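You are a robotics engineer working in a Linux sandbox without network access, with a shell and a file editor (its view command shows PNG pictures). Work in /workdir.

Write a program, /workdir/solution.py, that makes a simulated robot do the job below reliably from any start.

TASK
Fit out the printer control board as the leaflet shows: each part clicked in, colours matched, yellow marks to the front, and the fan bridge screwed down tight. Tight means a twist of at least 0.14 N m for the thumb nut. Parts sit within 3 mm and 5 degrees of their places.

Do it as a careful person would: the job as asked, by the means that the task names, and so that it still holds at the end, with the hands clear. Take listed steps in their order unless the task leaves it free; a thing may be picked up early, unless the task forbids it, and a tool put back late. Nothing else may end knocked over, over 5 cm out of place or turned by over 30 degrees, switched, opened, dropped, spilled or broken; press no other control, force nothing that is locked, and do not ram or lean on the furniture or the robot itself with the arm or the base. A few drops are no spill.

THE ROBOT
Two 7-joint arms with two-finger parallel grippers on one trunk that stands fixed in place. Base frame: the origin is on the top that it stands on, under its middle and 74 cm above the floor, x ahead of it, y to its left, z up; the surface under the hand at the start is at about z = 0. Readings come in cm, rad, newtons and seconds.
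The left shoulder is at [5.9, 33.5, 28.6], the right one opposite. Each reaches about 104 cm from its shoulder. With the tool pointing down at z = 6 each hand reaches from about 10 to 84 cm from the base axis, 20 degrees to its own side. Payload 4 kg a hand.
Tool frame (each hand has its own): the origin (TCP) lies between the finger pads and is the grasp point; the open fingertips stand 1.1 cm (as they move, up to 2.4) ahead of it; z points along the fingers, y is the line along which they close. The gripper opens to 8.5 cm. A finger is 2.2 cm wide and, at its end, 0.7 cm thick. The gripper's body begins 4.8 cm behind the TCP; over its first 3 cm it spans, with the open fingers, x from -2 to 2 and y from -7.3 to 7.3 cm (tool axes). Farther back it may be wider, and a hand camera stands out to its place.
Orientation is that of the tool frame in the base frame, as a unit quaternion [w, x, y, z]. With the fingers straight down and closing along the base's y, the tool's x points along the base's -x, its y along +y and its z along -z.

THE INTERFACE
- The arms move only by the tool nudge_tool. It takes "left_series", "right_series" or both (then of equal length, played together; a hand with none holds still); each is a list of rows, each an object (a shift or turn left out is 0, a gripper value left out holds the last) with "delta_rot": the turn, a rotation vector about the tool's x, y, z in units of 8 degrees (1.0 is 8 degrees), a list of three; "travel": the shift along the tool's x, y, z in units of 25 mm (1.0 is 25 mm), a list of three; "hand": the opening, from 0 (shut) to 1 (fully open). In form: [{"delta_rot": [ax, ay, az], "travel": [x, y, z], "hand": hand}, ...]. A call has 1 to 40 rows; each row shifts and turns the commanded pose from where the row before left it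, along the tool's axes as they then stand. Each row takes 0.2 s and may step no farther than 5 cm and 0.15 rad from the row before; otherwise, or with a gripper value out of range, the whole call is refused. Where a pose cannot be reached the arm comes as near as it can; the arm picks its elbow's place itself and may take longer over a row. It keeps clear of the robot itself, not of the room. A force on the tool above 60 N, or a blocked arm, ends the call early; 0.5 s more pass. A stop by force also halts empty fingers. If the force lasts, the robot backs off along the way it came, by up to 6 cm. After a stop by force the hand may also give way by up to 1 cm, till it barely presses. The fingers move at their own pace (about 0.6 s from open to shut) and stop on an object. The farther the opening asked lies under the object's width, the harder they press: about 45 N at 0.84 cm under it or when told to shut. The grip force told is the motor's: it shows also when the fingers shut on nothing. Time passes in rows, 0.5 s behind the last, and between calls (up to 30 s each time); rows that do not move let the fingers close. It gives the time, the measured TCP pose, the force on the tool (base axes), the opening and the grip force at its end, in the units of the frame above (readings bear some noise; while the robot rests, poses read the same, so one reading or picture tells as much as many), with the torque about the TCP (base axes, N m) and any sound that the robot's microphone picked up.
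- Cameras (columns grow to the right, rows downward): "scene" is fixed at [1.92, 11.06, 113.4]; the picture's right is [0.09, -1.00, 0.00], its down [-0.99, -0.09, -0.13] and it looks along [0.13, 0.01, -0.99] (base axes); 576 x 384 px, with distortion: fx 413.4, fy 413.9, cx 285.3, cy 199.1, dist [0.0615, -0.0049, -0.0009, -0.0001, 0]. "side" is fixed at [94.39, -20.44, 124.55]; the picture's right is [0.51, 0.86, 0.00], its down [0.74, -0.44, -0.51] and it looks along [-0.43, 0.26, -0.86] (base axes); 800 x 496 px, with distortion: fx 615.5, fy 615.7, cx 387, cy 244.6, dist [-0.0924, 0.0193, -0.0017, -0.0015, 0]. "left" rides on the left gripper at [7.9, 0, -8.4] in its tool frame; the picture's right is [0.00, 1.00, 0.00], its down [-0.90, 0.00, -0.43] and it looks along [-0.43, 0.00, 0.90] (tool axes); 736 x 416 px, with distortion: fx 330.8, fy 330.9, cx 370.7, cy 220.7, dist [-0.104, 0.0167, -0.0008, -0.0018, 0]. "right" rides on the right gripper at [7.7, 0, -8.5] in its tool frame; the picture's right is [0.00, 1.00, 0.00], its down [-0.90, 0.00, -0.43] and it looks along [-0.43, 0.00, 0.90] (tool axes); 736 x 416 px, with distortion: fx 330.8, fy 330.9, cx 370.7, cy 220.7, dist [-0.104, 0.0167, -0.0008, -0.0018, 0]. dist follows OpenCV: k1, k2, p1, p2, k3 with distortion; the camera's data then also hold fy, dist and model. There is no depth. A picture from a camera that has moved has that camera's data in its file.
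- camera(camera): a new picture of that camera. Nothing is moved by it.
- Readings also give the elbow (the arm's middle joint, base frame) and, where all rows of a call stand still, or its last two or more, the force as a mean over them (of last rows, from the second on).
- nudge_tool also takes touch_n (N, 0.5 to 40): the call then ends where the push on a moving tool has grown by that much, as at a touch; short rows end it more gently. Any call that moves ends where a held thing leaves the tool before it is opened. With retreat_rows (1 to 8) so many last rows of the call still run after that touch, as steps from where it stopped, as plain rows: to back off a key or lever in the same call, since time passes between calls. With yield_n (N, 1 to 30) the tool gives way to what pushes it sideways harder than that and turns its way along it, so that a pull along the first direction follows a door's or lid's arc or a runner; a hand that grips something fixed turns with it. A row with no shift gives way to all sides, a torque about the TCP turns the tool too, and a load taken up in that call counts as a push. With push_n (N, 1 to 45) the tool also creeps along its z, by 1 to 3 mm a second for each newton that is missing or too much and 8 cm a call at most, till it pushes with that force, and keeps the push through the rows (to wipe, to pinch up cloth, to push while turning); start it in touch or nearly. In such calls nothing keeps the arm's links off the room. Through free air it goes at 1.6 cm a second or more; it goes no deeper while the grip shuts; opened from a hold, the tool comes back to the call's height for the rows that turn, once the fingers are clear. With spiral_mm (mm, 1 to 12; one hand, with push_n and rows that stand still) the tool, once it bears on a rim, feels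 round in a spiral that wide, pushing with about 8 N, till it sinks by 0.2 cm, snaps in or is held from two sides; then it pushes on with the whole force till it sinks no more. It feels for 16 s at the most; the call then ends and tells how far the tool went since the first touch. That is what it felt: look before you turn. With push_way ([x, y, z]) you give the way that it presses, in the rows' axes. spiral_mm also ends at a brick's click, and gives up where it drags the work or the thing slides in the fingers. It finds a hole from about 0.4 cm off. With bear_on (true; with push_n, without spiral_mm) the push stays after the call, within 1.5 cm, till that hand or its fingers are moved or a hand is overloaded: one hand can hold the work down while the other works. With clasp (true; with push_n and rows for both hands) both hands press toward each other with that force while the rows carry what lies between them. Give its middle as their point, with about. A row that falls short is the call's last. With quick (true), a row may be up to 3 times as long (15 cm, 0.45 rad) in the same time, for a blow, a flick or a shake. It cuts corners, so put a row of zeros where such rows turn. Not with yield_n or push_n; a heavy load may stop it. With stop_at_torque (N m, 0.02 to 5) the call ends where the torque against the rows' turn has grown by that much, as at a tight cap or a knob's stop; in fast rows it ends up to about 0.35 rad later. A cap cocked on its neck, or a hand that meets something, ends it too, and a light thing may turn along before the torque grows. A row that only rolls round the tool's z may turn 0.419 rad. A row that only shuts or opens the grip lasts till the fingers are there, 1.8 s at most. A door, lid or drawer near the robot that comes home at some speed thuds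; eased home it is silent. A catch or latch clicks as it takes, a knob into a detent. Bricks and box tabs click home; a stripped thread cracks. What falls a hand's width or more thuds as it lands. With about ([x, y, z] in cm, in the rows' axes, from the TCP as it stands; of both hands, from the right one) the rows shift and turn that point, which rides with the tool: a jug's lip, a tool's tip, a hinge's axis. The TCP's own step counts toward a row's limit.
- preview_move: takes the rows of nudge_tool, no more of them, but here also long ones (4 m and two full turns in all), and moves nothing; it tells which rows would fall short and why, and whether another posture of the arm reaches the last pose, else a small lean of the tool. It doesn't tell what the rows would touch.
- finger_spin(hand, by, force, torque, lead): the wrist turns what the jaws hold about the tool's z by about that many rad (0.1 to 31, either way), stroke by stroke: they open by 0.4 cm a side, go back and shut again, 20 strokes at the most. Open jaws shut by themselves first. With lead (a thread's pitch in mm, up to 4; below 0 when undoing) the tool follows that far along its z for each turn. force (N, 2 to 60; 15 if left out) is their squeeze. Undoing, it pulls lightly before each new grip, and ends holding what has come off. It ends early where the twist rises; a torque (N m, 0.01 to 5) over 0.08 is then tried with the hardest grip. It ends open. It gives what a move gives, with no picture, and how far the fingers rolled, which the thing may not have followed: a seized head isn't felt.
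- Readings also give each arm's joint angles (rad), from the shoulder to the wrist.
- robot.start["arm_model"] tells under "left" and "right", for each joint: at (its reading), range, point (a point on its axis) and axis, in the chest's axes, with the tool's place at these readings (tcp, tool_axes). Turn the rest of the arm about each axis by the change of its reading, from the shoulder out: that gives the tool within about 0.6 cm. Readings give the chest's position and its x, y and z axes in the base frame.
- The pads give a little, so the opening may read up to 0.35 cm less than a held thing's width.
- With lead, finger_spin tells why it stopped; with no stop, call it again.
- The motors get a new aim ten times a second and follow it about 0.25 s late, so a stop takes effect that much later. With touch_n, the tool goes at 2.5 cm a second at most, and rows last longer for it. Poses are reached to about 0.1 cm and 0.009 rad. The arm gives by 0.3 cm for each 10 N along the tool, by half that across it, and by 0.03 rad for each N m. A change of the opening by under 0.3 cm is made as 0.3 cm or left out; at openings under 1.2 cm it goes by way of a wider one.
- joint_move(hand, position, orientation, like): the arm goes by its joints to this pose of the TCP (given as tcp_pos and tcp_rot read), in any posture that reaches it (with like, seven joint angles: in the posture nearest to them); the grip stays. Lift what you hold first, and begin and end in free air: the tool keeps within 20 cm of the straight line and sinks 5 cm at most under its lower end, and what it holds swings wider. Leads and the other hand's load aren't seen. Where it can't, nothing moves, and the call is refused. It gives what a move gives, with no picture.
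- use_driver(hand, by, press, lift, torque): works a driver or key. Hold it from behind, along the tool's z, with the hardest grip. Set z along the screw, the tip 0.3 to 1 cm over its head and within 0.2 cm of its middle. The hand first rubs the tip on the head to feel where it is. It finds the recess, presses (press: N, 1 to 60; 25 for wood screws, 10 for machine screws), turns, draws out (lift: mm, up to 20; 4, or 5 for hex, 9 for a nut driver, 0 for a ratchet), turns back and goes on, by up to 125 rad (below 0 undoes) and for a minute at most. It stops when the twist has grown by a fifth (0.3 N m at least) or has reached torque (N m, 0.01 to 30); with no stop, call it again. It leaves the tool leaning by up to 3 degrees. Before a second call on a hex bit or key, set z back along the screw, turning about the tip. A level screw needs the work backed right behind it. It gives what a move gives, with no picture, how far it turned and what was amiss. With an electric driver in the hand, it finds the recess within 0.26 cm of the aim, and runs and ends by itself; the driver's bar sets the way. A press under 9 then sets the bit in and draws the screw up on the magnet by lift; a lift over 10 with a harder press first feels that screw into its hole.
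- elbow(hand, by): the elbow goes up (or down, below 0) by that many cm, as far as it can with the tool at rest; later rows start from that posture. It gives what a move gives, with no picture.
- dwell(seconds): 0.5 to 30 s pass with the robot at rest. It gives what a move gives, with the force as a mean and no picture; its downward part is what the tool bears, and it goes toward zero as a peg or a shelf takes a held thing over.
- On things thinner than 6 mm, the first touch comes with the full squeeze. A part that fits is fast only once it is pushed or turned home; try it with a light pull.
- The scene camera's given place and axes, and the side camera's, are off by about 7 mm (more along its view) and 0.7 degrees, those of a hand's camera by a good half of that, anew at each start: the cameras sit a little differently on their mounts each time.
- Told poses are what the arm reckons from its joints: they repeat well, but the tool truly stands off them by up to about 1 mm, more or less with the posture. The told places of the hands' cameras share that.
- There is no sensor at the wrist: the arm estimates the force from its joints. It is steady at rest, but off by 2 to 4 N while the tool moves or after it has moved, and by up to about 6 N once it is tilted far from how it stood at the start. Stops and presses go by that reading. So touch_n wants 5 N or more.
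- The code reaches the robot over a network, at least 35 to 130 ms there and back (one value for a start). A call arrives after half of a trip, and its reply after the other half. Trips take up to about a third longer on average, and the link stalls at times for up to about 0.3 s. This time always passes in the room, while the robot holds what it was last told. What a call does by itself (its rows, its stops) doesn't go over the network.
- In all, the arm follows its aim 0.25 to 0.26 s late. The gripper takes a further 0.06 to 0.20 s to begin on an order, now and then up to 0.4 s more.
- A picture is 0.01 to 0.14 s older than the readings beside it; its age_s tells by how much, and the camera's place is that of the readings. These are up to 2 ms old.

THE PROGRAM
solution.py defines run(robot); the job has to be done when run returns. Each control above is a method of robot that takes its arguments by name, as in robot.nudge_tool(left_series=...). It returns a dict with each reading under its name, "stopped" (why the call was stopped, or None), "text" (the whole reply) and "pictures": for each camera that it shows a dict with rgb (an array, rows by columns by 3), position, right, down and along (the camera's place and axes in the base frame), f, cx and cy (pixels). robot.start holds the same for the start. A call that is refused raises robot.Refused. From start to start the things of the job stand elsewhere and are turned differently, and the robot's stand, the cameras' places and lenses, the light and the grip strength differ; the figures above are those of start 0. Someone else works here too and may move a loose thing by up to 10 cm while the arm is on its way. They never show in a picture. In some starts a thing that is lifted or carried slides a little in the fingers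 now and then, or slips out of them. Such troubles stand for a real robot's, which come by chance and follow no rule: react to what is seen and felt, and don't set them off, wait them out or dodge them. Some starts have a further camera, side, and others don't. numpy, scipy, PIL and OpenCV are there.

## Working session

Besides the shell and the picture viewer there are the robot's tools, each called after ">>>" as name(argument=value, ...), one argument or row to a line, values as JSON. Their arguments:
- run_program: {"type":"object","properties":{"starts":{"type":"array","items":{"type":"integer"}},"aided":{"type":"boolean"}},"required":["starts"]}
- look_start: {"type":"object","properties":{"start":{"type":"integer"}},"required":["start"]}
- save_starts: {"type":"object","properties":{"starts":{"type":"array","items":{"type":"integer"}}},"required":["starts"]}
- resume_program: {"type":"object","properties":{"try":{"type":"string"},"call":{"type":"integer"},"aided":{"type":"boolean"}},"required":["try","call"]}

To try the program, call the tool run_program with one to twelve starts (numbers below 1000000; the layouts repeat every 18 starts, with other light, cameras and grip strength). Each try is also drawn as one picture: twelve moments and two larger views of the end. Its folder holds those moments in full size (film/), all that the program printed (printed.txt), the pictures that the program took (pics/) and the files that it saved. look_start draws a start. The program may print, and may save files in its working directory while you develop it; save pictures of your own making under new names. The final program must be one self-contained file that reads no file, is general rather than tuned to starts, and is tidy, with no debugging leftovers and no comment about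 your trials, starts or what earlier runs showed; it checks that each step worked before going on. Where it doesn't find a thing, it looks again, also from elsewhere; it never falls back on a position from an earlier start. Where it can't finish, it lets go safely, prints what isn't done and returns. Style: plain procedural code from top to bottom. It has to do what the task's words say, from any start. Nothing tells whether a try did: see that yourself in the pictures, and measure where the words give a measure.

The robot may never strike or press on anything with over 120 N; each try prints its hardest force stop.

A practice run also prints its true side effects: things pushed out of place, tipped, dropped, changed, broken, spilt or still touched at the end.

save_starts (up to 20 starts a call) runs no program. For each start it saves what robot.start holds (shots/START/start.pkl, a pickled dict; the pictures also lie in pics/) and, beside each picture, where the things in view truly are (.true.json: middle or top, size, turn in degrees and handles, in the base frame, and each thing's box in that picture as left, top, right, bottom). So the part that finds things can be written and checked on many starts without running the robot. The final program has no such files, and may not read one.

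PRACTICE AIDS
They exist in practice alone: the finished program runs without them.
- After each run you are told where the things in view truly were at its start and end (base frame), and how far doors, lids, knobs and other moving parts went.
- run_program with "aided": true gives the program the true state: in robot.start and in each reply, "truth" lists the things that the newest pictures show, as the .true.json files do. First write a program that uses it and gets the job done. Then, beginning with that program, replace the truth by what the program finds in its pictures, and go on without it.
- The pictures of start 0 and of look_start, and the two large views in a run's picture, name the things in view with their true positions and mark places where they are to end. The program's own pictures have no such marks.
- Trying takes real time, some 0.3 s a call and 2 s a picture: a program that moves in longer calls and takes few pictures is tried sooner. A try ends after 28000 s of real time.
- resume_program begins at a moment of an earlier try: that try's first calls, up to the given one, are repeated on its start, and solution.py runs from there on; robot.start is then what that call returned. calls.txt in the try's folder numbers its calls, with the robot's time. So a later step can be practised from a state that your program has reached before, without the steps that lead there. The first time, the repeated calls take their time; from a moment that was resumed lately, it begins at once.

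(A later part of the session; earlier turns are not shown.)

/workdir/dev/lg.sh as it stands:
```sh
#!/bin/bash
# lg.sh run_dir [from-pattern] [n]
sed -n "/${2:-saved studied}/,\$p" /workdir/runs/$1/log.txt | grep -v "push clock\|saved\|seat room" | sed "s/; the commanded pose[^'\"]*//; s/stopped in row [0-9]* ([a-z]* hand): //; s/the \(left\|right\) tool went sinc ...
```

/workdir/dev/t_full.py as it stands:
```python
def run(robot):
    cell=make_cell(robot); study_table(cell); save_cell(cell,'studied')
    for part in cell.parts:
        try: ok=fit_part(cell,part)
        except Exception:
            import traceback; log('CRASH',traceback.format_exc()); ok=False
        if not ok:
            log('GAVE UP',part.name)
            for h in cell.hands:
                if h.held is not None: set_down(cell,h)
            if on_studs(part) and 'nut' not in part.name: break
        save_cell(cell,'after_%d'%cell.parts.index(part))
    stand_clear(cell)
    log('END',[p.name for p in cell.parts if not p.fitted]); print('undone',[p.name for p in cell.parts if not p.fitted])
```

```bash
cd /workdir/dev; ./lg.sh 018_start101 "==== purple" 40; cat src/60_grips.py
```

```text
[ 80] ==== purple stepper driver
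[ 116] looked left 2 [34.04 10.45 0.71] tilt 103.09 colours 2.50 edges 0.85
[ 116] pick plan left value 3.83 hold 0.87 bite 0.95 direct 0.00 pass -0.00 w 1.20 2.30 lean 0.00 jaw [-0. -1. -0.] way [-0.97 0. 0.23] 8
[ 126] before grip [0.02 0.02 0. ] 2.60 0.85
[ 133] grip left 1.20 for 1.20
[ 136] in hand [ 0.02 0.01 -0. ] [-0.11 -0.01 0.19] colours 0.77 edges 0.74 [2.59 1.06]
[ 136] hand-over plan bite [] w [] [] 0
[ 143] set down [35.27 15.64 0.67]
[ 150] looked left 2 [35.32 15.64 0.71] tilt 103.09 colours 2.30 edges 0.80
[ 150] pick plan left value 3.90 hold 0.87 bite 0.95 direct 0.00 pass -0.00 w 1.20 2.30 lean 0.00 jaw [-0. -1. -0.] way [-0.97 0. 0.23] 8
[ 158] before grip [0.01 0.01 0. ] 2.52 0.88
[ 164] grip left 1.20 for 1.20
[ 166] in hand [ 0. 0. -0.] [-0.06 0.29 0.11] colours 1.01 edges 0.78 [2.87 1.96]
[ 166] hand-over plan bite [] w [] [] 0
[ 172] set down [35.28 15.62 0.69]
[ 180] looked left 2 [35.3 15.61 0.71] tilt 103.09 colours 2.50 edges 0.81
[ 180] pick plan left value 4.09 hold 0.87 bite 0.95 direct 0.00 pass -0.00 w 1.20 2.30 lean 0.00 jaw [-0. -1. -0.] way [-0.97 0. 0.23] 8
[ 186] before grip [0.02 0.01 0. ] 2.57 0.87
[ 191] grip left 1.20 for 1.20
[ 194] in hand [ 0.03 0.01 -0. ] [-0.1 0.14 0.16] colours 1.13 edges 0.76 [2.98 1.36]
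[ 194] hand-over plan bite [] w [] [] 0
[ 200] set down [35.37 15.58 0.65]
[ 208] looked left 2 [35.39 15.56 0.71] tilt 103.09 colours 2.71 edges 0.80
[ 208] pick plan left value 3.92 hold 0.87 bite 0.95 direct 0.00 pass -0.00 w 1.20 2.30 lean 0.00 jaw [-0. -1. -0.] way [-0.97 0. 0.23] 8
[ 217] before grip [0.02 0.08 0. ] 2.55 0.89
[ 224] grip left 1.20 for 1.20
[ 226] in hand [ 0.01 -0. -0.01] [-0.09 0.77 0.1 ] colours 0.96 edges 0.80 [2.86 2.06]
[ 226] hand-over plan bite [] w [] [] 0
[ 232] set down [35.31 15.55 0.67]
[ 239] looked left 2 [35.36 15.55 0.71] tilt 103.09 colours 2.66 edges 0.82
[ 239] pick plan left value 4.48 hold 0.87 bite 0.95 direct 0.00 pass -0.00 w 1.20 2.30 lean 0.00 jaw [-0. -1. -0.] way [-0.97 0. 0.23] 8
[ 247] before grip [0.02 0.03 0. ] 2.46 0.90
[ 253] grip left 1.20 for 1.20
[ 255] in hand [ 0. 0.02 -0. ] [-0.13 0.43 0.21] colours 0.99 edges 0.75 [2.81 1.76]
[ 255] hand-over plan bite [] w [] [] 0
[ 261] set down [35.3 15.62 0.63]
[ 269] looked left 2 [35.3 15.59 0.71] tilt 103.09 colours 2.72 edges 0.76
[ 269] pick plan left value 4.90 hold 0.87 bite 0.95 direct 0.00 pass -0.00 w 1.20 2.30 lean 0.00 jaw [-0. -1. -0.] way [-0.97 0. 0.23] 8
[ 276] before grip [0.02 0.08 0. ] 2.60 0.90
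[ 284] grip left 1.20 for 1.20


# ---------------------------------------------------------------- planning grips

PAD_HALF = 1.1
BETWEEN_HANDS = 0.25
HOVER = 1.2  # how far a part is held above its socket or stud while the hand looks
WATCHING = shift(y=5, z=-5)  # from where a hand first looks at a part that it is to take over


def profile(thing, axis):
    """The thing seen along an axis: the cells of its outline, where it begins and ends in each, and a cell's area."""
    step = 0.06 + np.linalg.norm(np.subtract(*bounds(thing))) / 250
    plane = turn_onto(Z, axis)[:, :2].T
    ends = corners_of(thing) @ plane.T
    lines = [np.arange(low + step / 3, high, step) for low, high in zip(ends.min(0), ends.max(0))]
    cells = np.stack(np.meshgrid(*lines), -1).reshape(-1, 2) @ plane
    near, far = (side * (cast(thing, cells - 30 * side * axis, np.tile(side * axis, (len(cells), 1)))[0] - 30)
                 for side in (1, -1))
    inside = np.isfinite(near)
    return cells[inside], near[inside], far[inside], step ** 2


def sample_grips(thing, axis, ways):
    """Grips that close along an axis of the thing and come in one of the ways.

    For each: the tool's pose in the thing's frame, the width, the size of the patch of contact, how far it is
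    off the pads' middle, and how far the fingertips reach past its beginning."""
    cells, near, far, area = profile(thing, axis)
    grips = []
    for way in ways:
        across = np.cross(axis, way)
        u, v = cells @ across, cells @ way
        depths = np.arange(v.min() + 0.25, min(v.max() + 0.5, v.min() + 3), 0.06)
        for side in middle_of(thing) @ across + np.arange(-12, 13) * 0.14:
            swept = (np.abs(u - side) < PAD_HALF + 0.18) & (v < depths[:, None] + 0.12)
            low, high = np.where(swept, near, 99).min(1), np.where(swept, far, -99).max(1)
            touch = (np.abs(u - side) < PAD_HALF - 0.08) & (v < depths[:, None] - 0.05) & \
                (near < low[:, None] + 0.07) & (far > high[:, None] - 0.07)
            count = touch.sum(1)
            keep = (count * area > 0.06) & (high - low > 0.3) & (high - low < FULL_GAP - 1.5)
            width = (high - low)[keep]
            at = side * across + np.outer(depths[keep] - finger_tip(width), way) + np.outer((high + low)[keep] / 2, axis)
            grips.append((pose(np.stack([across, axis, way], 1), at), width, np.sqrt(count[keep] * area),
                          (touch[keep] @ u) / count[keep] - side, depths[keep] - np.where(touch[keep], v, 99).min(1)))
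    return [np.concatenate(column) for column in zip(*grips)]


def join_grips(samples):
    """Samples as one record, each grip with the hand either way round."""
    tools, width, hold, off, bite = (np.concatenate(column) for column in zip(*samples))
    return Record(tools=np.r_[tools, half_turned(tools)], width=np.tile(width, 2), hold=np.tile(hold, 2),
                  off=np.abs(np.tile(off, 2)), bite=np.tile(bite, 2))


def select(grips, which):
    return Record(**{name: column[which] for name, column in vars(grips).items()})


def jaw_axes(thing):
    return yaws(4, np.pi)[:, :, 0] if is_ring(thing) else np.array([X, Y])


def hand_clearance(tools, gaps, things, table=True):
    """The room that the hand has in each pose, with its own opening."""
    clear, gaps = np.zeros(len(tools)), np.round(gaps, 1)
    for gap in np.unique(gaps):
        balls = hand_balls(gap)
        clear[gaps == gap] = room_clearance(things, carry(tools[gaps == gap], balls[:, :3]), balls[:, 3], table, 0.4)
    return clear


def tip_corners(tools, widths):
    """The corners of the fingertips in each pose."""
    signs = np.array(list(itertools.product((-1, 1), (-1, 1), (0, 0.7))))
    x, y = np.tile(signs[:, 0] * PAD_HALF, (len(tools), 1)), signs[:, 1] * (widths[:, None] / 2 + signs[:, 2])
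    return carry(tools, np.stack([x, y, finger_tip(widths)[:, None] + 0 * x], -1))


def upright(tool):
    """The nearest orientation in which a tool points straight down."""
    return turn_onto(tool[:3, 2], -Z) @ tool[:3, :3]


def is_nut(part):
    return "nut" in part.name


def on_studs(part):
    return any(word in part.name for word in ("spacer", "bridge", "nut"))


def entry_height(part):
    """How far above its seat a part is when it first meets its socket or stud."""
    return STUD_TOP - part.place[2, 3] if on_studs(part) else -bounds(part.thing)[0][2]


def seats(cell, part):
    """The poses in which the part counts as fitted."""
    return cell.board @ part.place @ part.turns


def most_lean(part):
    """How far the hand may lean while it fits a part."""
    return (5 if is_nut(part) else 20) * DEG


def fitting_room(cell, part, tools, widths):
    """For each grip and seat, the room that the hand has when it lets go there; -9 if it leans too far."""
    goals = seats(cell, part)[None] @ tools[:, None]
    steep = goals[..., 2, 2] < -np.cos(most_lean(part))
    room, things = np.full(steep.shape, -9.0), obstacles(cell, part)
    widths = np.broadcast_to(widths[:, None], steep.shape)[steep]
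    room[steep] = np.minimum(*(hand_clearance(goals[steep], widths + more, things) for more in (0, 0.9)))
    return room


def seat_postures(cell, hand, part, tools, widths, least):
    """The ways in which a hand can fit a part with some grips: the grip's index, the seat, the posture, the room."""
    room = fitting_room(cell, part, tools, widths)
    grip, seat = np.nonzero(room > least)
    goals = seats(cell, part)[seat] @ tools[grip]
    pressing = np.array([pose(upright(goal), goal[:3, 3]) for goal in goals]).reshape(-1, 4, 4)
    runs = np.stack([shift(z=entry_height(part) + HOVER) @ goals, goals, pressing], 1)
    index, joints = reaches(hand, runs, obstacles(cell, part), HAND_BALLS, 0.5)
    return Record(grip=grip[index], seat=seats(cell, part)[seat[index]], joints=joints, room=room[grip, seat][index])


def top_grips(thing, axes):
    """Firm grips from straight above (or below, where that is the same) on the middle of a thing."""
    grips = join_grips([sample_grips(thing, axis, [-Z, Z] if is_reversible(thing) else [-Z]) for axis in axes])
    return select(grips, (grips.off < 0.15) & (grips.hold > 0.3))


def can_fit(cell, hand, part):
    """Whether a hand gets to a part's place with the part taken from above."""
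    grips = top_grips(part.thing, [X] if is_ring(part.thing) else [X, Y])
    grips = select(grips, best_of_each(directions(grips), -np.abs(grips.bite - 0.6)))
    return len(seat_postures(cell, hand, part, grips.tools, grips.width, 0.1).grip) > 0


def free_top(thing, tools, widths):
    """How much of the thing's upper end each grip leaves for the other hand."""
    low, high = bounds(thing)
    heights, ways = tip_corners(tools, widths)[..., 2], tools[:, 2, 2]
    free = np.where(ways > -0.12, high[2] - heights.max(1) + 2 * np.minimum(ways, 0), 0)
    if is_reversible(thing):
        free = np.maximum(free, np.where(ways < 0.12, heights.min(1) - low[2] - 2 * np.maximum(ways, 0), 0))
    return free


def best_of_each(groups, values, count=1):
    """The indices of the highest values in each group, the highest first."""
    if not len(values):
        return np.zeros(0, int)
    group = np.unique(groups, axis=0, return_inverse=True)[1].ravel()
    order = np.lexsort((-values, group))
    chosen = order[np.arange(len(order)) - np.searchsorted(group[order], group[order]) < count]
    return chosen[np.argsort(-values[chosen])]


def directions(grips):
    return (grips.tools[:, :3, 1:3].reshape(-1, 6) * 20).round()


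def grips_from_above(thing, frame):
    """Grips on a thing where it lies that close about level and come from above, straight or leaning."""
    down, samples = -frame[2, :3], []
    for axis in np.r_[jaw_axes(thing), [Z]]:
        if abs(axis @ down) < 0.75:
            steep, side = unit(down - (axis @ down) * axis), np.cross(Z, axis)
            square = [way for way in (Z, -Z, side, -side) if way @ steep > 0.5 and abs(way @ axis) < 0.01]
            leans = np.array([0, 13, -13, 27, -27, 42, -42, 55, -55]) * DEG
            samples.append(sample_grips(thing, axis, square + list(turn(np.outer(leans, axis)) @ steep)))
    return join_grips(samples)


def picking_grips(cell, part):
    """Collision-free grips on a part where it lies, with the opening to come in with and a value each.

    Further values tell what a grip is good for: to fit the part directly, to pass it on, to stand it upright."""
    thing, frame = part.thing, part.frame
    grips = grips_from_above(thing, frame)
    apart = [(distance_to(t, carry(inverse(f), centre_of(part)[None]))[0], t, f) for t, f in obstacles(cell, part)]
    things, close = ([(t, f) for distance, t, f in apart if distance < limit] for limit in (22, 4))
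    tips = room_clearance(close, tip_corners(frame @ grips.tools, grips.width), np.zeros(8))
    lean = np.arccos(np.clip(-(frame @ grips.tools)[:, 2, 2], -1, 1))
    free = free_top(thing, grips.tools, grips.width) - BETWEEN_HANDS
    steep = np.abs(grips.tools[:, 2, 2]) if is_reversible(thing) else -grips.tools[:, 2, 2]
    grips.value = 2.5 * np.minimum(grips.hold, 0.55) + 0.7 * np.minimum(grips.hold, 1.1) - 0.9 * lean ** 2 - \
        0.1 * grips.off + 1.5 * np.minimum(tips, 0.12) + 3 * np.minimum(grips.bite - 0.35, 0)
    grips.direct = (5 - 4 * np.sqrt(1 - np.minimum(steep, 1)) - 0.6 * grips.off) * \
        (steep > np.cos(most_lean(part))) * (on_studs(part) | (grips.bite > 0.36))
    grips.passing = (free > 0.4) * (1 + 1.6 * np.minimum(free, 0.85) - 0.6 * np.maximum(lean - 0.5, 0) +
                                    0.3 * (grips.tools[:, 2, 0] < 0))
    grips.standing = 0.8 * (steep > np.cos(55 * DEG)) * (resting_ways(thing)[:, 2].min() < -0.99)
    grips = select(grips, (tips > 0.05) & (lean < 62 * DEG))
    if not is_ring(thing):
        fits = grips.direct > 0
        corners = tip_corners(part.place @ grips.tools[fits], grips.width[fits])
        grips.direct[fits] *= room_clearance([(BOARD, pose())], corners, np.zeros(8), False) > 0.14
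    bins, kept = np.c_[directions(grips), (grips.tools[:, :3, 3] / 0.28).round()], []
    for bonus in (1, grips.direct, grips.passing):
        values = (grips.value + bonus + 9) * (bonus > 0)
        spread = best_of_each(bins, values)
        spread = spread[values[spread] > 0]
        kept.append(spread[best_of_each(directions(grips)[spread], values[spread], 8)])
    grips = select(grips, np.unique(np.concatenate(kept)))
    tools = frame @ grips.tools
    wide, narrow = (np.minimum.reduce([hand_clearance(tools @ shift(z=-back), grips.width + more, things, False)
                                       for back in (0, 1.2, 2.5)]) for more in (1.1, 0.5))
    grips.opening = grips.width + np.where(wide > 0.12, 1.1, 0.5)
    room = np.minimum(np.where(wide > 0.12, wide, narrow), hand_clearance(tools, grips.width, things, False))
    balls = hand_balls(FULL_GAP)
    off_trunk = room_clearance([cell.furniture["trunk"]], carry(tools, balls[:, :3]), balls[:, 3], False, 3.0)
    grips.value += 0.8 * np.minimum(room, 0.4) - 0.4 * (wide <= 0.12) + 0.5 * off_trunk
    return select(grips, (room > 0.04) & (hand_clearance(tools, grips.opening, []) > 0.04))


def plan_pick(cell, part, favourite):
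    """The best ways to pick a part up, as (hand, posture before the grip, tool in the part's frame, width, opening)."""
    grips, choices = picking_grips(cell, part), []
    for tool in part.failed_grips:
        grips.value -= 2.0 * (angle_between(grips.tools[:, :3, :3], tool[:3, :3]) < 0.3)
    fits = np.flatnonzero(grips.direct > 0)
    fits = fits[fitting_room(cell, part, grips.tools[fits], grips.width[fits]).max(1, initial=-9) > 0.1]
    fits = fits[best_of_each(directions(grips)[fits], (grips.value + grips.direct)[fits])][:24]
    for hand in cell.hands:
        direct = np.zeros(len(grips.value), bool)
        direct[fits[seat_postures(cell, hand, part, grips.tools[fits], grips.width[fits], 0.1).grip]] = True
        values = grips.value + np.maximum.reduce([
            grips.direct * direct, grips.passing * can_fit(cell, other_of(cell, hand), part), grips.standing])
        best = best_of_each(directions(grips), values)
        tools = part.frame @ grips.tools[best]
        index, joints = reaches(hand, np.stack([tools @ shift(z=-3), tools], 1), obstacles(cell, part), HAND_BALLS, 0.3)
        index = best[index]
        values = values[index] - 0.06 * effort(hand, joints) - 0.3 * (hand is not favourite)
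        values += 0.04 * min(hand.side * part.frame[1, 3] + 10, 0) + cell.random.uniform(0, 0.2 * cell.setbacks)
        choices += [(values[k], hand, joints[k], grips.tools[index[k]], grips.width[index[k]], grips.opening[index[k]])
                    for k in best_of_each(index, values)[:4]]
    choices.sort(key=lambda choice: -choice[0])
    if choices: k = [np.allclose(t, choices[0][3]) for t in grips.tools].index(True); cell.plan = (choices[0][1].name, select(grips, k)); log("   pick plan", choices[0][1].name, "value", choices[0][0], "hold", grips.hold[k], "bite", grips.bite[k], "direct", grips.direct[k], "pass", grips.passing[k], "w", grips.width[k], grips.opening[k], "lean", np.arccos(min(1, -(part.frame @ grips.tools[k])[2, 2])) / DEG, "jaw", grips.tools[k][:3, 1], "way", grips.tools[k][:3, 2], len(choices))  #DBG
    return [choice[1:] for choice in choices]


def shoving_runs(part, way, length):
    """Tool poses above the start, at the start, midway and at the end of a push, for many ways to hold the hand."""
    hull = carry(part.frame, hull_points(part.thing))
    rots = leaning(np.arange(12) * np.pi / 6, np.array([0, 25, -25, 45, -45]) * DEG)
    tips = tip_corners(pose(rots), np.zeros(len(rots)))
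    behind = ((hull - centre_of(part)) @ way).min() - np.ptp(tips @ way, axis=1) / 2 - 0.5
    starts = centre_of(part) - tips.mean(1) + np.outer(behind, way)
    starts[:, 2] = hull[:, 2].min() + 0.18 - tips[..., 2].min(1)
    return pose(rots[:, None], starts[:, None] + [3 * Z, 0 * Z, length / 2 * way, length * way])


def plan_shove(cell, part):
    """The best ways to push a part toward the open with the shut fingertips, as (hand, posture, tool poses)."""
    things, balls = obstacles(cell, part), hand_balls(0.0)
    hull, runs, values, choices = carry(part.frame, hull_points(part.thing)), [], [], []
    for way, length in itertools.product(yaws(16)[:, :, 0], (6, 10)):
        run, goal = shoving_runs(part, way, length), centre_of(part) + length * way
        room = np.min([room_clearance(things + [(part.thing, part.frame)] * (k < 2), carry(run[:, k], balls[:, :3]),
                                      balls[:, 3], False, 1.0) for k in range(4)], 0)
        lane = room_clearance(things, hull + np.arange(1, length)[:, None, None] * way + 0.3 * Z, np.zeros(len(hull)))
        low, high = room_clearance(things, goal + np.array([[0.5 * Z], [10 * Z]]), np.zeros(1), False, 12.0)
        value = min(low, 4) + 0.6 * high - 0.15 * length - 20 * max(0.1 - lane.min(), 0) + 2 * room - 1.5 * run[:, 0, 2, 2]
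        usable = (room > 0.08) & (within_table(cell.table, goal) > 6)
        runs.append(run[usable])
        values.append(value[usable])
    best = np.argsort(-np.concatenate(values))[:150]
    runs, values = np.concatenate(runs)[best], np.concatenate(values)[best]
    for hand in cell.hands:
        index, joints = reaches(hand, runs, things, HAND_BALLS, 0.5)
        worths = values[index] - 0.06 * effort(hand, joints) + cell.random.uniform(0, 0.2 * cell.setbacks, len(index))
        choices += [(worths[k], hand, joints[k], runs[index[k]]) for k in best_of_each(index, worths)[:4]]
    log("   shove plan", len(runs), [(round(c[0], 1), c[1].name) for c in choices])  #DBG
    return [choice[1:] for choice in sorted(choices, key=lambda choice: -choice[0])]


def taking_grips(cell, giver):
    """The best few grips in which the other hand can take a held part and fit it."""
    part, given = giver.held, inverse(giver.held.in_hand)
    grips = top_grips(part.thing, [unit(given[:3, 1] * [1, 1, 0] + 1e-6 * X)] if is_ring(part.thing) else [X, Y])
    fingers = [(finger_shape(giver.gap), given)]
    apart = np.minimum(*(hand_clearance(grips.tools, grips.width + more, fingers, False) for more in (0, 1.2)))
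    room = fitting_room(cell, part, grips.tools, grips.width).max(1, initial=-9)
    grips.value = 3 * np.minimum(grips.hold, 0.9) + 2 * np.minimum(grips.bite, 0.35) + np.minimum(grips.bite, 0.9) + \
        2 * apart + 2 * np.minimum(room, 0.3) - grips.off + 0.6 * (grips.tools[:, :3, 0] @ given[:3, 2] < -0.5)
    grips = select(grips, (apart > BETWEEN_HANDS - 0.03) & (room > 0.12))
    grips = select(grips, best_of_each(np.c_[directions(grips), grips.bite > 0.55], grips.value))
    ways = seat_postures(cell, other_of(cell, giver), part, grips.tools, grips.width, 0.12)
    grips = select(grips, np.unique(ways.grip))
    return select(grips, best_of_each(directions(grips), grips.value)[:3])


def plan_hand_over(cell, giver):
    """The best ways for the other hand to take a part by its top.

    Each is the part's pose, the taker's tool in the part's frame, the width, and the two postures."""
    taker, given, holding = other_of(cell, giver), inverse(giver.held.in_hand), hand_balls(giver.gap)
    grips, things, choices = taking_grips(cell, giver), obstacles(cell), []
    spots = open_spots(cell, 0.0, 6)
    for (tool, width, value), height in itertools.product(zip(grips.tools, grips.width, grips.value), (7, 12)):
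        balls = hand_balls(width + 1.2)
        bodies = carry(tool, balls[:, :3])[None], balls[:, 3], carry(given, HAND_BALLS[:, :3])[None], HAND_BALLS[:, 3]
        if len(choices) > 4 or ball_clearance(*bodies)[0] < 0.5:
            continue
        between = unit(given[:3, 2] + tool[:3, 2] - 0.05 * given[:3, 0])
        hinge = unit(np.cross(between, tool[:3, 2]))
        rots = (yaws(12)[:, None] @ turn_onto(between, -Z) @ turn(np.outer([0, 0.3, -0.3], hinge))).reshape(-1, 3, 3)
        rots = rots[taker.side * (rots @ (given[:3, 2] - tool[:3, 2]))[:, 1] > 0.2]
        frames = pose(rots, spots[:, None] + height * Z - rots @ given[:3, 3]).reshape(-1, 4, 4)
        first, giving = reaches(giver, frames[:, None] @ given @ np.array([pose(), shift(z=-4)]), things, holding, 2)
        usable = np.unique(first)
        runs = frames[usable, None] @ tool @ np.array([WATCHING, pose()])
        second, taking = reaches(taker, runs, things, balls, 2)
        pairs = np.argwhere(first[:, None] == usable[second])
        costs = effort(giver, giving)[pairs[:, 0]] + effort(taker, taking)[pairs[:, 1]]
        costs += 1.5 * (first[pairs[:, 0]] // max(len(rots), 1)) / len(spots)
        for k in np.argsort(costs)[:25]:
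            a, b = pairs[k]
            arms = arm_balls(giver, giving[a], HAND_BALLS[:2]) + arm_balls(taker, taking[b], HAND_BALLS[:2])
            if ball_clearance(*arms)[0] > 4:
                choices.append((0.15 * costs[k] - value, frames[first[a]], tool, width, giving[a], taking[b]))
    choices.sort(key=lambda choice: choice[0])
    log("   hand-over plan", "bite", grips.bite, "w", grips.width, grips.value, len(choices), *([choices[0][1][:3, 3], "tip z", carry(choices[0][2], finger_tip(choices[0][3]) * Z), "jaw", choices[0][2][:3, 1]] if choices else []))  #DBG
    return [choice[1:] for choice in choices[:5]]


def open_spots(cell, height, count):
    """Places over the table between the arms, well apart, the ones with most room around them first."""
    spots = GRID[::6, ::6].reshape(-1, 3)
    apart = np.array([np.linalg.norm((spots - hand.points[0])[:, :2], axis=1) for hand in cell.hands])
    spots = spots[(within_table(cell.table, spots) > 10) & (apart.min(0) > 26) & (apart.max(0) < 72) & (spots[:, 0] > 20)]
    room = np.minimum.reduce([distance_to(t, carry(inverse(f), spots)) for t, f in obstacles(cell)])
    tall = np.minimum.reduce([distance_to(t, carry(inverse(f), spots + 18 * Z)) for t, f in obstacles(cell)])
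    values = np.minimum(room, 6) + 0.6 * np.minimum(tall, 17) - 0.03 * np.abs(spots[:, 1])
    chosen = []
    for spot in spots[np.argsort(-values)]:
        if len(chosen) < count and all(np.linalg.norm(spot - other) > 11 for other in chosen):
            chosen.append(spot)
    return np.array(chosen) * [1, 1, 0] + height * Z
```

```bash
cd /workdir/dev; cat src/80_fit.py
```

```text
# ---------------------------------------------------------------- fitting parts

THREAD = 0.55  # how far a nut is screwed down from where it meets the thread
PITCH = 1.0  # mm
FULL_TURN = 38.0  # about the turn that takes a nut all the way down
TIGHT = 0.2  # N m, with a margin over the 0.14 that is asked


def ways_to_seat(cell, hand):
    return seat_postures(cell, hand, hand.held, inverse(hand.held.in_hand)[None], np.array([hand.gap]), 0)


def carry_to_seat(cell, hand):
    """Bring the held part above its place. Gives the seat's pose on the board, or None."""
    ways, above = ways_to_seat(cell, hand), shift(z=entry_height(hand.held) + HOVER)
    for k in np.argsort(effort(hand, ways.joints) - 4 * ways.room)[:5]:
        goal = ways.seat[k] @ inverse(hand.held.in_hand)
        if go(cell, hand, ways.joints[k], above @ goal, onward=[goal]) and not rows_fall_short(cell, hand, [goal]):
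            return inverse(cell.board) @ ways.seat[k]
    return None


def see_board(cell, hand):
    """The board's pose as a new view from the hand has it, which takes out the arm's own small error there."""
    view = take_view(cell, hand)
    known = [(p.thing, p.frame) for p in cell.parts if p.fitted]
    known += [(hand.held.thing, view.tool @ hand.held.in_hand)] if hand.held else []
    frame, matches = fit_edges(BOARD, cell.board, [view], (5, 3, 2), 0.3, (0.3, 0.3, 0.01, 1e-4, 1e-4, 0.01), known=known)
    log("   board seen", (inverse(cell.board) @ frame)[:3, 3], turn_vector((inverse(cell.board) @ frame)[:3, :3]) / DEG, edge_agreement(matches, frame))  #DBG
    return frame if edge_agreement(matches, frame) > 0.3 else cell.board


def push_down(cell, hand, force, **options):
    """Push straight down with a force for a second or so. Gives how far the tool has sunk."""
    before = hand.tool[2, 3]
    play(cell, hand, [{}] * 5, push_n=force, push_way=(-hand.tool[2, :3]).tolist(), **options)
    log("      push", force, options, "sank", before - hand.tool[2, 3], hand.force)  #DBG
    return before - hand.tool[2, 3]


def bare_spot(cell, hand, seat):
    """The nearest pose, turned like the seat, in which the held part stands on the bare board; or None."""
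    part, things = hand.held, obstacles(cell)
    places = np.stack(np.meshgrid(np.arange(-104, 105) / 10, np.arange(-64, 65) / 10, [0.0]), -1)[:, :, 0]
    columns = carry(cell.board, places.reshape(-1, 1, 3) + np.outer([0.05, 1.15], Z))
    bare = (room_clearance(things, columns, np.zeros(2), False, 0.1) > 0.01).reshape(places.shape[:2])
    footprint = np.ones(2 * np.round(10 * bounds(part.thing)[1][1::-1] + 3).astype(int) + 1)
    margin = cv2.distanceTransform(cv2.erode(bare.astype(np.uint8), footprint, borderValue=0), cv2.DIST_L2, 3) / 10
    frames = pose(seat[:3, :3], carry(cell.board, places[margin > 0] + entry_height(part) * Z))
    costs = np.linalg.norm((frames - seat)[:, :3, 3], axis=1) - 10 * np.minimum(margin[margin > 0], 0.35)
    frames = frames[best_of_each(np.round(frames[:, :2, 3]), -costs)]
    tools = frames @ inverse(part.in_hand)
    free = np.flatnonzero(hand_clearance(tools, np.full(len(tools), hand.gap), things) > 0.15)
    return next((frames[k] for k in free[:6] if not rows_fall_short(cell, hand, tools[k, None])), None)


def gauge(cell, hand, seat):
    """Touch the bare board with the held part, to feel how far it stands out of the fingers.

    The hand's camera has told on which line of sight the part is; the touch tells where on that line.
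    False if the part cannot be sitting in the fingers as it seemed to."""
    part, spot = hand.held, bare_spot(cell, hand, seat)
    if spot is None:
        log("   no gauge spot")  #DBG
        return True
    start, touch = hand.tool, spot @ inverse(part.in_hand)
    over = [pose(tool[:3, :3], [*tool[:2, 3], touch[2, 3] + STUD_TOP + 0.6]) for tool in (start, touch)]
    slide(cell, hand, *over, shift(z=1.0) @ touch, shift(z=0.4) @ touch)
    push_down(cell, hand, 8)
    sight = carry(hand.tool @ part.in_hand, bounds(part.thing)[1][2] / 2 * Z) - carry(hand.tool, hand.camera[:3, 3])
    shorter = touch[2, 3] - hand.tool[2, 3]
    log("   gauge", shorter, "at", carry(inverse(cell.board), spot[:3, 3]))  #DBG
    part.in_hand = pose(at=shorter * sight @ hand.tool[:3, :3] / sight[2]) @ part.in_hand
    slide(cell, hand, *over[::-1], shift(z=max(-shorter, 0)) @ start)
    return abs(shorter) < 0.55


def press_home(cell, hand, part, seat, clicks):
    """Press on the middle of a part that stands in its socket, with the shut fingertips, till it has clicked in."""
    target = pose(upright(hand.tool), carry(seat, (bounds(part.thing)[1][2] + finger_tip(0)) * Z))
    slide(cell, hand, shift(z=entry_height(part) + 1.0) @ target)
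    set_gap(cell, hand, 0)
    slide(cell, hand, shift(z=-0.2) @ target, step=0.3, touch_n=8)
    for force in (20, 30, 40):
        push_down(cell, hand, force)
        if cell.clicks > clicks:
            break
    log("   pressed", (hand.tool - target)[:3, 3], hand.force, cell.clicks - clicks)  #DBG
    slide(cell, hand, shift(z=4) @ target)


def click_in(cell, hand, part, seat):
    """Push a held part into its socket, feeling round for it if it bears on the rim, and press it home."""
    clicks, goal = cell.clicks, seat @ inverse(part.in_hand)
    in_slot = goal[2, 3] + entry_height(part) - 0.09
    stands_alone = "driver" in part.name or "processor" in part.name
    push_down(cell, hand, 7)
    if hand.tool[2, 3] > in_slot:
        push_down(cell, hand, 13, spiral_mm=2.5)
    for force in (13, 19) if stands_alone else (13, 19, 26, 33):
        if cell.clicks == clicks and hand.tool[2, 3] < in_slot:
            push_down(cell, hand, force)
    moved = (hand.tool - goal)[:3, 3]
    log("   sunk to", inverse(cell.board)[:3, :3] @ moved, "of", entry_height(part), "clicks", cell.clicks - clicks)  #DBG
    if cell.clicks > clicks or (stands_alone and moved[2] < 0.25 and np.linalg.norm(moved[:2]) < 0.3):
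        let_go(cell, hand, 0.9)
        slide(cell, hand, shift(z=3) @ hand.tool, step=1.0)
        press_home(cell, hand, part, seat, clicks)
        part.fitted = cell.clicks > clicks


def slip_on(cell, hand, part, seat):
    """Let a held spacer or the bridge down over the studs, feeling round for them if it bears on their tops."""
    goal = seat @ inverse(part.in_hand)
    slide(cell, hand, shift(z=-0.5) @ goal, step=0.4, touch_n=6)
    log("      touch at", (hand.tool - goal)[:3, 3])  #DBG
    if hand.tool[2, 3] - goal[2, 3] > 0.25:
        push_down(cell, hand, 10, spiral_mm=4)
    log("   sunk to", inverse(cell.board)[:3, :3] @ (hand.tool - goal)[:3, 3], "of", entry_height(part))  #DBG
    height = hand.tool[2, 3] - goal[2, 3]
    if height < 0.6:
        let_go(cell, hand, 0.9)
        slide(cell, hand, shift(z=entry_height(part) + 1) @ hand.tool, step=1.0)
        part.fitted = is_in_place(cell, hand, part, seat, abs(height) < 0.25)


def is_in_place(cell, hand, part, seat, felt):
    """Whether a new view from the hand shows the part at its seat; less will do where it has been felt there."""
    views, known = [take_view(cell, hand)], known_things(cell, part)
    fit = refit(part.thing, seat, views, closeups_of(part.thing, seat, views, known, 0.8), known,
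                [0.3, 0.3, 0.02, 0.01, 0.01, 0.02], np.eye(3))
    log("   in place", (fit.frame - seat)[:3, 3], "colours", fit.colours, "edges", fit.edges, felt); dump("fit", dict(what="placed", name=part.name, frame=fit.frame, n=1))  #DBG
    if felt:
        return fit.colours > 0 or fit.edges > 0.5
    return is_convincing(fit) and is_like(part.thing, fit.frame, seat, 0.4, 0.1)


def roll_room(hand):
    """How far the wrist can still turn the tool about its z."""
    if hand.axes[6] @ hand.home[:3, 2] > 0:
        return hand.limits[1, 6] - hand.joints[6]
    return hand.joints[6] - hand.limits[0, 6]


def tighten(cell, hand):
    """Turn a nut till its twist rises to that of a tight one twice running. Gives the turn up to each such rise."""
    rolled, rises, running = 0.0, [], 0
    for _ in range(10):
        angle = 1.5 if running or (rises and rolled > 0.8 * FULL_TURN) else 4 * np.pi
        squeeze = min(20 + 10 * (len(rises) - running), 40)
        reply = note_readings(cell, cell.robot.finger_spin(
            hand=hand.name, by=angle, force=squeeze, torque=TIGHT, lead=PITCH))
        rolled += reply.get("fingers rolled", 0.0)
        running = running + 1 if "torque asked" in str(reply["stopped"]) else 0
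        rises += [rolled] if running else []
        if running == 2 or rolled > 1.3 * FULL_TURN:
            break
    return rises


def screw_down(cell, hand, part, seat):
    """Set a held nut on its stud, take it anew from straight above and turn it till it is tight."""
    goal = seat @ inverse(part.in_hand)
    slide(cell, hand, shift(z=0.2) @ goal, step=0.2, touch_n=6)
    push_down(cell, hand, 8, spiral_mm=3)
    log("   sunk to", inverse(cell.board)[:3, :3] @ (hand.tool - goal)[:3, 3], "of", entry_height(part))  #DBG
    if abs(hand.tool[2, 3] - goal[2, 3] - THREAD) > 0.25:
        return
    centred = pose(upright(hand.tool), carry(hand.tool @ part.in_hand, (0.45 + finger_tip(hand.gap)) * Z))
    let_go(cell, hand, 0.9)
    slide(cell, hand, centred, centred @ pose(turn(min(roll_room(hand) - 1.5, 0) * Z)), step=0.5)
    rises = []
    if grip(cell, hand, 2 * bounds(part.thing)[1][0]):
        play(cell, hand, [{"delta_rot": [0, 0, 1]}] * 7, push_n=5)
        rises = tighten(cell, hand)
    set_gap(cell, hand, 3.2)
    slide(cell, hand, shift(z=3) @ hand.tool, step=1.0)
    part.fitted = bool(rises) and (rises[-1] > 0.7 * FULL_TURN or is_in_place(cell, hand, part, seat, False))


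def aim_aside(part):
    """A small shift across the part's slots, which is a different one at each try."""
    lowest = part.thing.half[(part.thing.middle - part.thing.half)[:, 2].argmin()]
    return pose(at=(0, 0, 0.13, -0.13)[part.tries % 4] * (X if lowest[0] < lowest[1] else Y))


def put_in(cell, hand):
    """Set the held part into its place and make it fast. If it doesn't go in, lift it off and look at it again."""
    part = hand.held
    place = carry_to_seat(cell, hand)
    seat = None if place is None else see_board(cell, hand) @ place
    if seat is None or not (on_studs(part) or gauge(cell, hand, seat)):
        part.misses += 4
        return
    above = shift(z=entry_height(part) + 0.3) @ seat @ aim_aside(part) @ inverse(part.in_hand)
    part.tries, part.misses = part.tries + 1, part.misses + 2
    if not slide(cell, hand, shift(z=0.5) @ above, above, step=0.3, touch_n=8)["stopped"]:
        settle(cell, hand, above)
    (screw_down if is_nut(part) else slip_on if on_studs(part) else click_in)(cell, hand, part, seat)
    if hand.held is None:
        part.frame = cell.board @ place
    else:
        slide(cell, hand, shift(z=1.2) @ above, step=0.5)
        go_to_best(cell, [(hand, pose(hand.tool[:3, :3], open_spots(cell, 6.0, 4)), 0)])
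        see_in_hand(cell, hand)


def fit_part(cell, part):
    """Take the next step that a part needs, whatever has become of it, till it is fitted."""
    log("====", part.name); cell.tag = part.name  #DBG
    searches = 0
    for step in range(36):
        hand = next((h for h in cell.hands if h.held is part), None)
        cell.setbacks = max(step - 2, 0)
        try:
            if hand is None and part.frame is None:
                searches += 1
                if searches > 6:
                    break
                search_for(cell, part)
            elif hand is None:
                pick_up(cell, part)
            elif part.misses > 3:
                set_down(cell, hand)
            elif len(ways_to_seat(cell, hand).grip):
                put_in(cell, hand)
            elif not hand_over(cell, hand):
                set_down(cell, hand)
        except (Slipped, cell.robot.Refused) as trouble:
            log("   SLIPPED", repr(trouble))  #DBG
            continue
        if part.fitted:
            break
    return part.fitted
```

```bash
cd /workdir/dev; python3 build.py t_full.py >/dev/null; diff <(sed -n '/planning grips/,/handling\|def pick_up/p' ../runs/017_start99/solution.py) <(sed -n '/planning grips/,/handling\|def pick_up/p' ../solution.py) | cut -c1-220; cat chain.py; cat src/22_parts.py
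```

```text
39c39
<             keep = (count * area > 0.06) & (high - low < FULL_GAP - 1.5)
---
>             keep = (count * area > 0.06) & (high - low > 0.3) & (high - low < FULL_GAP - 1.5)
136c136
<     grips = select(grips, best_of_each(directions(grips), -np.abs(grips.bite - 0.5)))
---
>     grips = select(grips, best_of_each(directions(grips), -np.abs(grips.bite - 0.6)))
236c236
<         values += 0.04 * min(hand.side * part.frame[1, 3] + 10, 0)
---
>         values += 0.04 * min(hand.side * part.frame[1, 3] + 10, 0) + cell.random.uniform(0, 0.2 * cell.setbacks)
243a244,278
> def shoving_runs(part, way, length):
>     """Tool poses above the start, at the start, midway and at the end of a push, for many ways to hold the hand."""
>     hull = carry(part.frame, hull_points(part.thing))
>     rots = leaning(np.arange(12) * np.pi / 6, np.array([0, 25, -25, 45, -45]) * DEG)
>     tips = tip_corners(pose(rots), np.zeros(len(rots)))
>     behind = ((hull - centre_of(part)) @ way).min() - np.ptp(tips @ way, axis=1) / 2 - 0.5
>     starts = centre_of(part) - tips.mean(1) + np.outer(behind, way)
>     starts[:, 2] = hull[:, 2].min() + 0.18 - tips[..., 2].min(1)
>     return pose(rots[:, None], starts[:, None] + [3 * Z, 0 * Z, length / 2 * way, length * way])
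> 
> 
> def plan_shove(cell, part):
>     """The best ways to push a part toward the open with the shut fingertips, as (hand, posture, tool poses)."""
>     things, balls = obstacles(cell, part), hand_balls(0.0)
>     hull, runs, values, choices = carry(part.frame, hull_points(part.thing)), [], [], []
>     for way, length in itertools.product(yaws(16)[:, :, 0], (6, 10)):
>         run, goal = shoving_runs(part, way, length), centre_of(part) + length * way
>         room = np.min([room_clearance(things + [(part.thing, part.frame)] * (k < 2), carry(run[:, k], balls[:, :3]),
>                                       balls[:, 3], False, 1.0) for k in range(4)], 0)
>         lane = room_clearance(things, hull + np.arange(1, length)[:, None, None] * way + 0.3 * Z, np.zeros(len(hull)))
>         low, high = room_clearance(things, goal + np.array([[0.5 * Z], [10 * Z]]), np.zeros(1), False, 12.0)
>         value = min(low, 4) + 0.6 * high - 0.15 * length - 20 * max(0.1 - lane.min(), 0) + 2 * room - 1.5 * run[:, 0, 2, 2]
>         usable = (room > 0.08) & (within_table(cell.table, goal) > 6)
>         runs.append(run[usable])
>         values.append(value[usable])
>     best = np.argsort(-np.concatenate(values))[:150]
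>     runs, values = np.concatenate(runs)[best], np.concatenate(values)[best]
>     for hand in cell.hands:
>         index, joints = reaches(hand, runs, things, HAND_BALLS, 0.5)
>         worths = values[index] - 0.06 * effort(hand, joints) + cell.random.uniform(0, 0.2 * cell.setbacks, len(index))
>         choices += [(worths[k], hand, joints[k], runs[index[k]]) for k in best_of_each(index, worths)[:4]]
>     log("   shove plan", len(runs), [(round(c[0], 1), c[1].name) for c in choices])  #DBG
>     return [choice[1:] for choice in sorted(choices, key=lambda choice: -choice[0])]
> 
> 
254c289
<     grips = select(grips, best_of_each(directions(grips), grips.value))
---
>     grips = select(grips, best_of_each(np.c_[directions(grips), grips.bite > 0.55], grips.value))
256c291,292
<     return select(grips, np.unique(ways.grip)[:3])
---
>     grips = select(grips, np.unique(ways.grip))
>     return select(grips, best_of_each(directions(grips), grips.value)[:3])
from lib import *
import lib; lib.log=lambda *a: None; lib.rows_fall_short=lambda *a: False
exec(open('t_util.py').read())
def prep(k):
    cell=pickle.load(open('/tmp/cell_%d.pkl'%k,'rb')); patch(cell); cell.setbacks=0; cell.random=np.random.default_rng(0)
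    for h in cell.hands:
        h.held=None; t=pose(DOWN,(35,h.side*30,30))
        i,j=postures(h,t[None]); h.joints=j[0]; h.tool=t; h.gap=2
    return cell
def chain(cell,part,gauge=True):
    """returns a code string"""
    out=''
    for attempt in range(3):
        ch=plan_pick(cell,part,None)
        if not ch: return out+'N'
        hand,posture,tool,width,opening=ch[0]
        j0=[h.joints for h in cell.hands]
        hand.held,part.in_hand,hand.gap=part,inverse(tool),width-0.1
        lean=np.arccos(min(1,-(part.frame@tool)[2,2]))/DEG
        out+=hand.name[0]+('%d'%lean if lean>30 else '')
        if not len(ways_to_seat(cell,hand).grip):
            hv=plan_hand_over(cell,hand)
            if not hv:
                out+='D'
                ways=[w for w in resting_ways(part.thing) if tool[:3,2]@w>np.cos(58*DEG)]
                hand.held=None
                if not ways: return out+'?'
                way=min(ways,key=lambda w:-abs(w[2]) if is_reversible(part.thing) else w[2])
                part.frame=squared_up(part.thing,pose(turn_onto(way,-Z),open_spots(cell,0.,1)[0]+(corners_of(part.thing)@way).max()*Z)); continue
            frame,tool,width,_,_=hv[0]; hand.held=None; hand=other_of(cell,hand)
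            hand.held,part.in_hand,hand.gap=part,inverse(tool),width-0.1
            out+='h%.1f'%(bounds(part.thing)[1][2]-abs(carry(tool,finger_tip(width)*Z)[2]) if not is_reversible(part.thing) else 0)+('^' if frame[2,3]>9 else '')
        w=ways_to_seat(cell,hand)
        if not len(w.grip): hand.held=None; return out+'X'
        if gauge and not on_studs(part):
            s=bare_spot(cell,hand,w.seat[0]); out+='g-' if s is None else 'g%d'%np.linalg.norm((s-w.seat[0])[:2,3])
        hand.held=None; return out
    return out+'L'
if __name__=='__main__':
    for k in map(int,sys.argv[1:]):
        cell=prep(k); o=[]; t0=time.time()
        for part in cell.parts:
            o.append(chain(cell,part)); part.frame=cell.board@part.place; part.fitted=True
        print(k,' '.join(o),'%.0fs'%(time.time()-t0),flush=True)


def driver_shape(paint):
    solids = [box(paint, 0, 0, 0.25, 0.41, 1.52, 2.04), box(paint, 0, 0.25, 0.41, 1.7, 0.92, 1.2),
              box("yellow", 0, -0.84, 0.41, 0.43, 1.0, 0.3)]
    for x in (-0.635, 0.635):
        solids += [box("black", x, 0, 0, 0.25, 0.25, 2.04), box("pins", x, 0, -0.6, 0, 0.07, 1.85)]
    if paint == "white":
        solids.append(box("vague", 0, 0, 0.245, 0.25, 1.02, 1.9))
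    return shape(solids)


def relay_shape():
    return shape([box("black", 0, 0, 0, 1.6, 1.58, 1.99), box("yellow", 0, -0.78, 1.6, 1.62, 1.4, 0.3),
                  box("vague", 0, 0.15, 1.6, 1.61, 1.3, 1.0)] +
                 [box("metal", x, 0, -0.63, 0, 0.06, 1.0) for x in (-0.505, 0.505)])


def processor_shape():
    solids = [box("navy", 0, 0, 0.25, 0.41, 1.8, 4.4), box("yellow", 0, -2.0, 0.41, 0.43, 1.2, 0.3)]
    for y, top, width, depth in ((0.6, 0.68, 1.18, 1.53), (1.92, 0.68, 0.7, 0.65)):
        solids += [box("navy", 0, y, 0.41, top - 0.01, width, depth), box("metal", 0, y, top - 0.01, top, width, depth)]
    for x in (-0.762, 0.762):
        solids += [box("black", x, 0, 0, 0.25, 0.25, 3.81), box("pins", x, 0, -0.62, 0, 0.07, 3.63),
                   box("vague", x, 0, 0.41, 0.45, 0.16, 3.7)]
    return shape(solids)


def fuse_shape(paint):
    return shape([box(paint, 0, 0, 0, 1.12, 1.85, 0.38), box(paint, 0, 0, 1.12, 1.3, 1.91, 0.51)] +
                 [box("metal", x, 0, -0.64, 0, 0.5, 0.07) for x in (-0.46, 0.46)])


def terminal_shape(paint, width):
    return shape([box(paint, 0, 0, 0, 1.39, width, 1.4), box(paint, 0, 0, -0.81, 0, width - 0.18, 0.6),
                  box("yellow", 0, -0.52, 1.39, 1.41, width - 0.2, 0.27),
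                  box("vague", 0, 0.1, 1.39, 1.4, width - 0.25, 0.35)])


def spacer_shape():
    return shape([rod("orange", 0, 0, 0, 3.4, 1.3), rod("hole", 0, 0, -0.003, 3.403, 0.65)])


def nut_shape():
    return shape([rod("brass", 0, 0, 0.4, 1.3, 2.15), rod("brass", 0, 0, 0, 0.4, 1.16),
                  rod("hole", 0, 0, -0.003, 1.303, 0.63)])


def bridge_shape():
    solids = [box("teal", 0, 0, 0, 0.4, 20.6, 4.4)]
    for side in (-1, 1):
        solids += [box("black", side * 3.8, 0, 0.4, 1.4, 4, 4), rod("white", side * 3.8, 0, 1.4, 1.41, 1.3),
                   rod("hole", side * 9.2, 0, -0.003, 0.403, 0.74)]
    return shape(solids)
```

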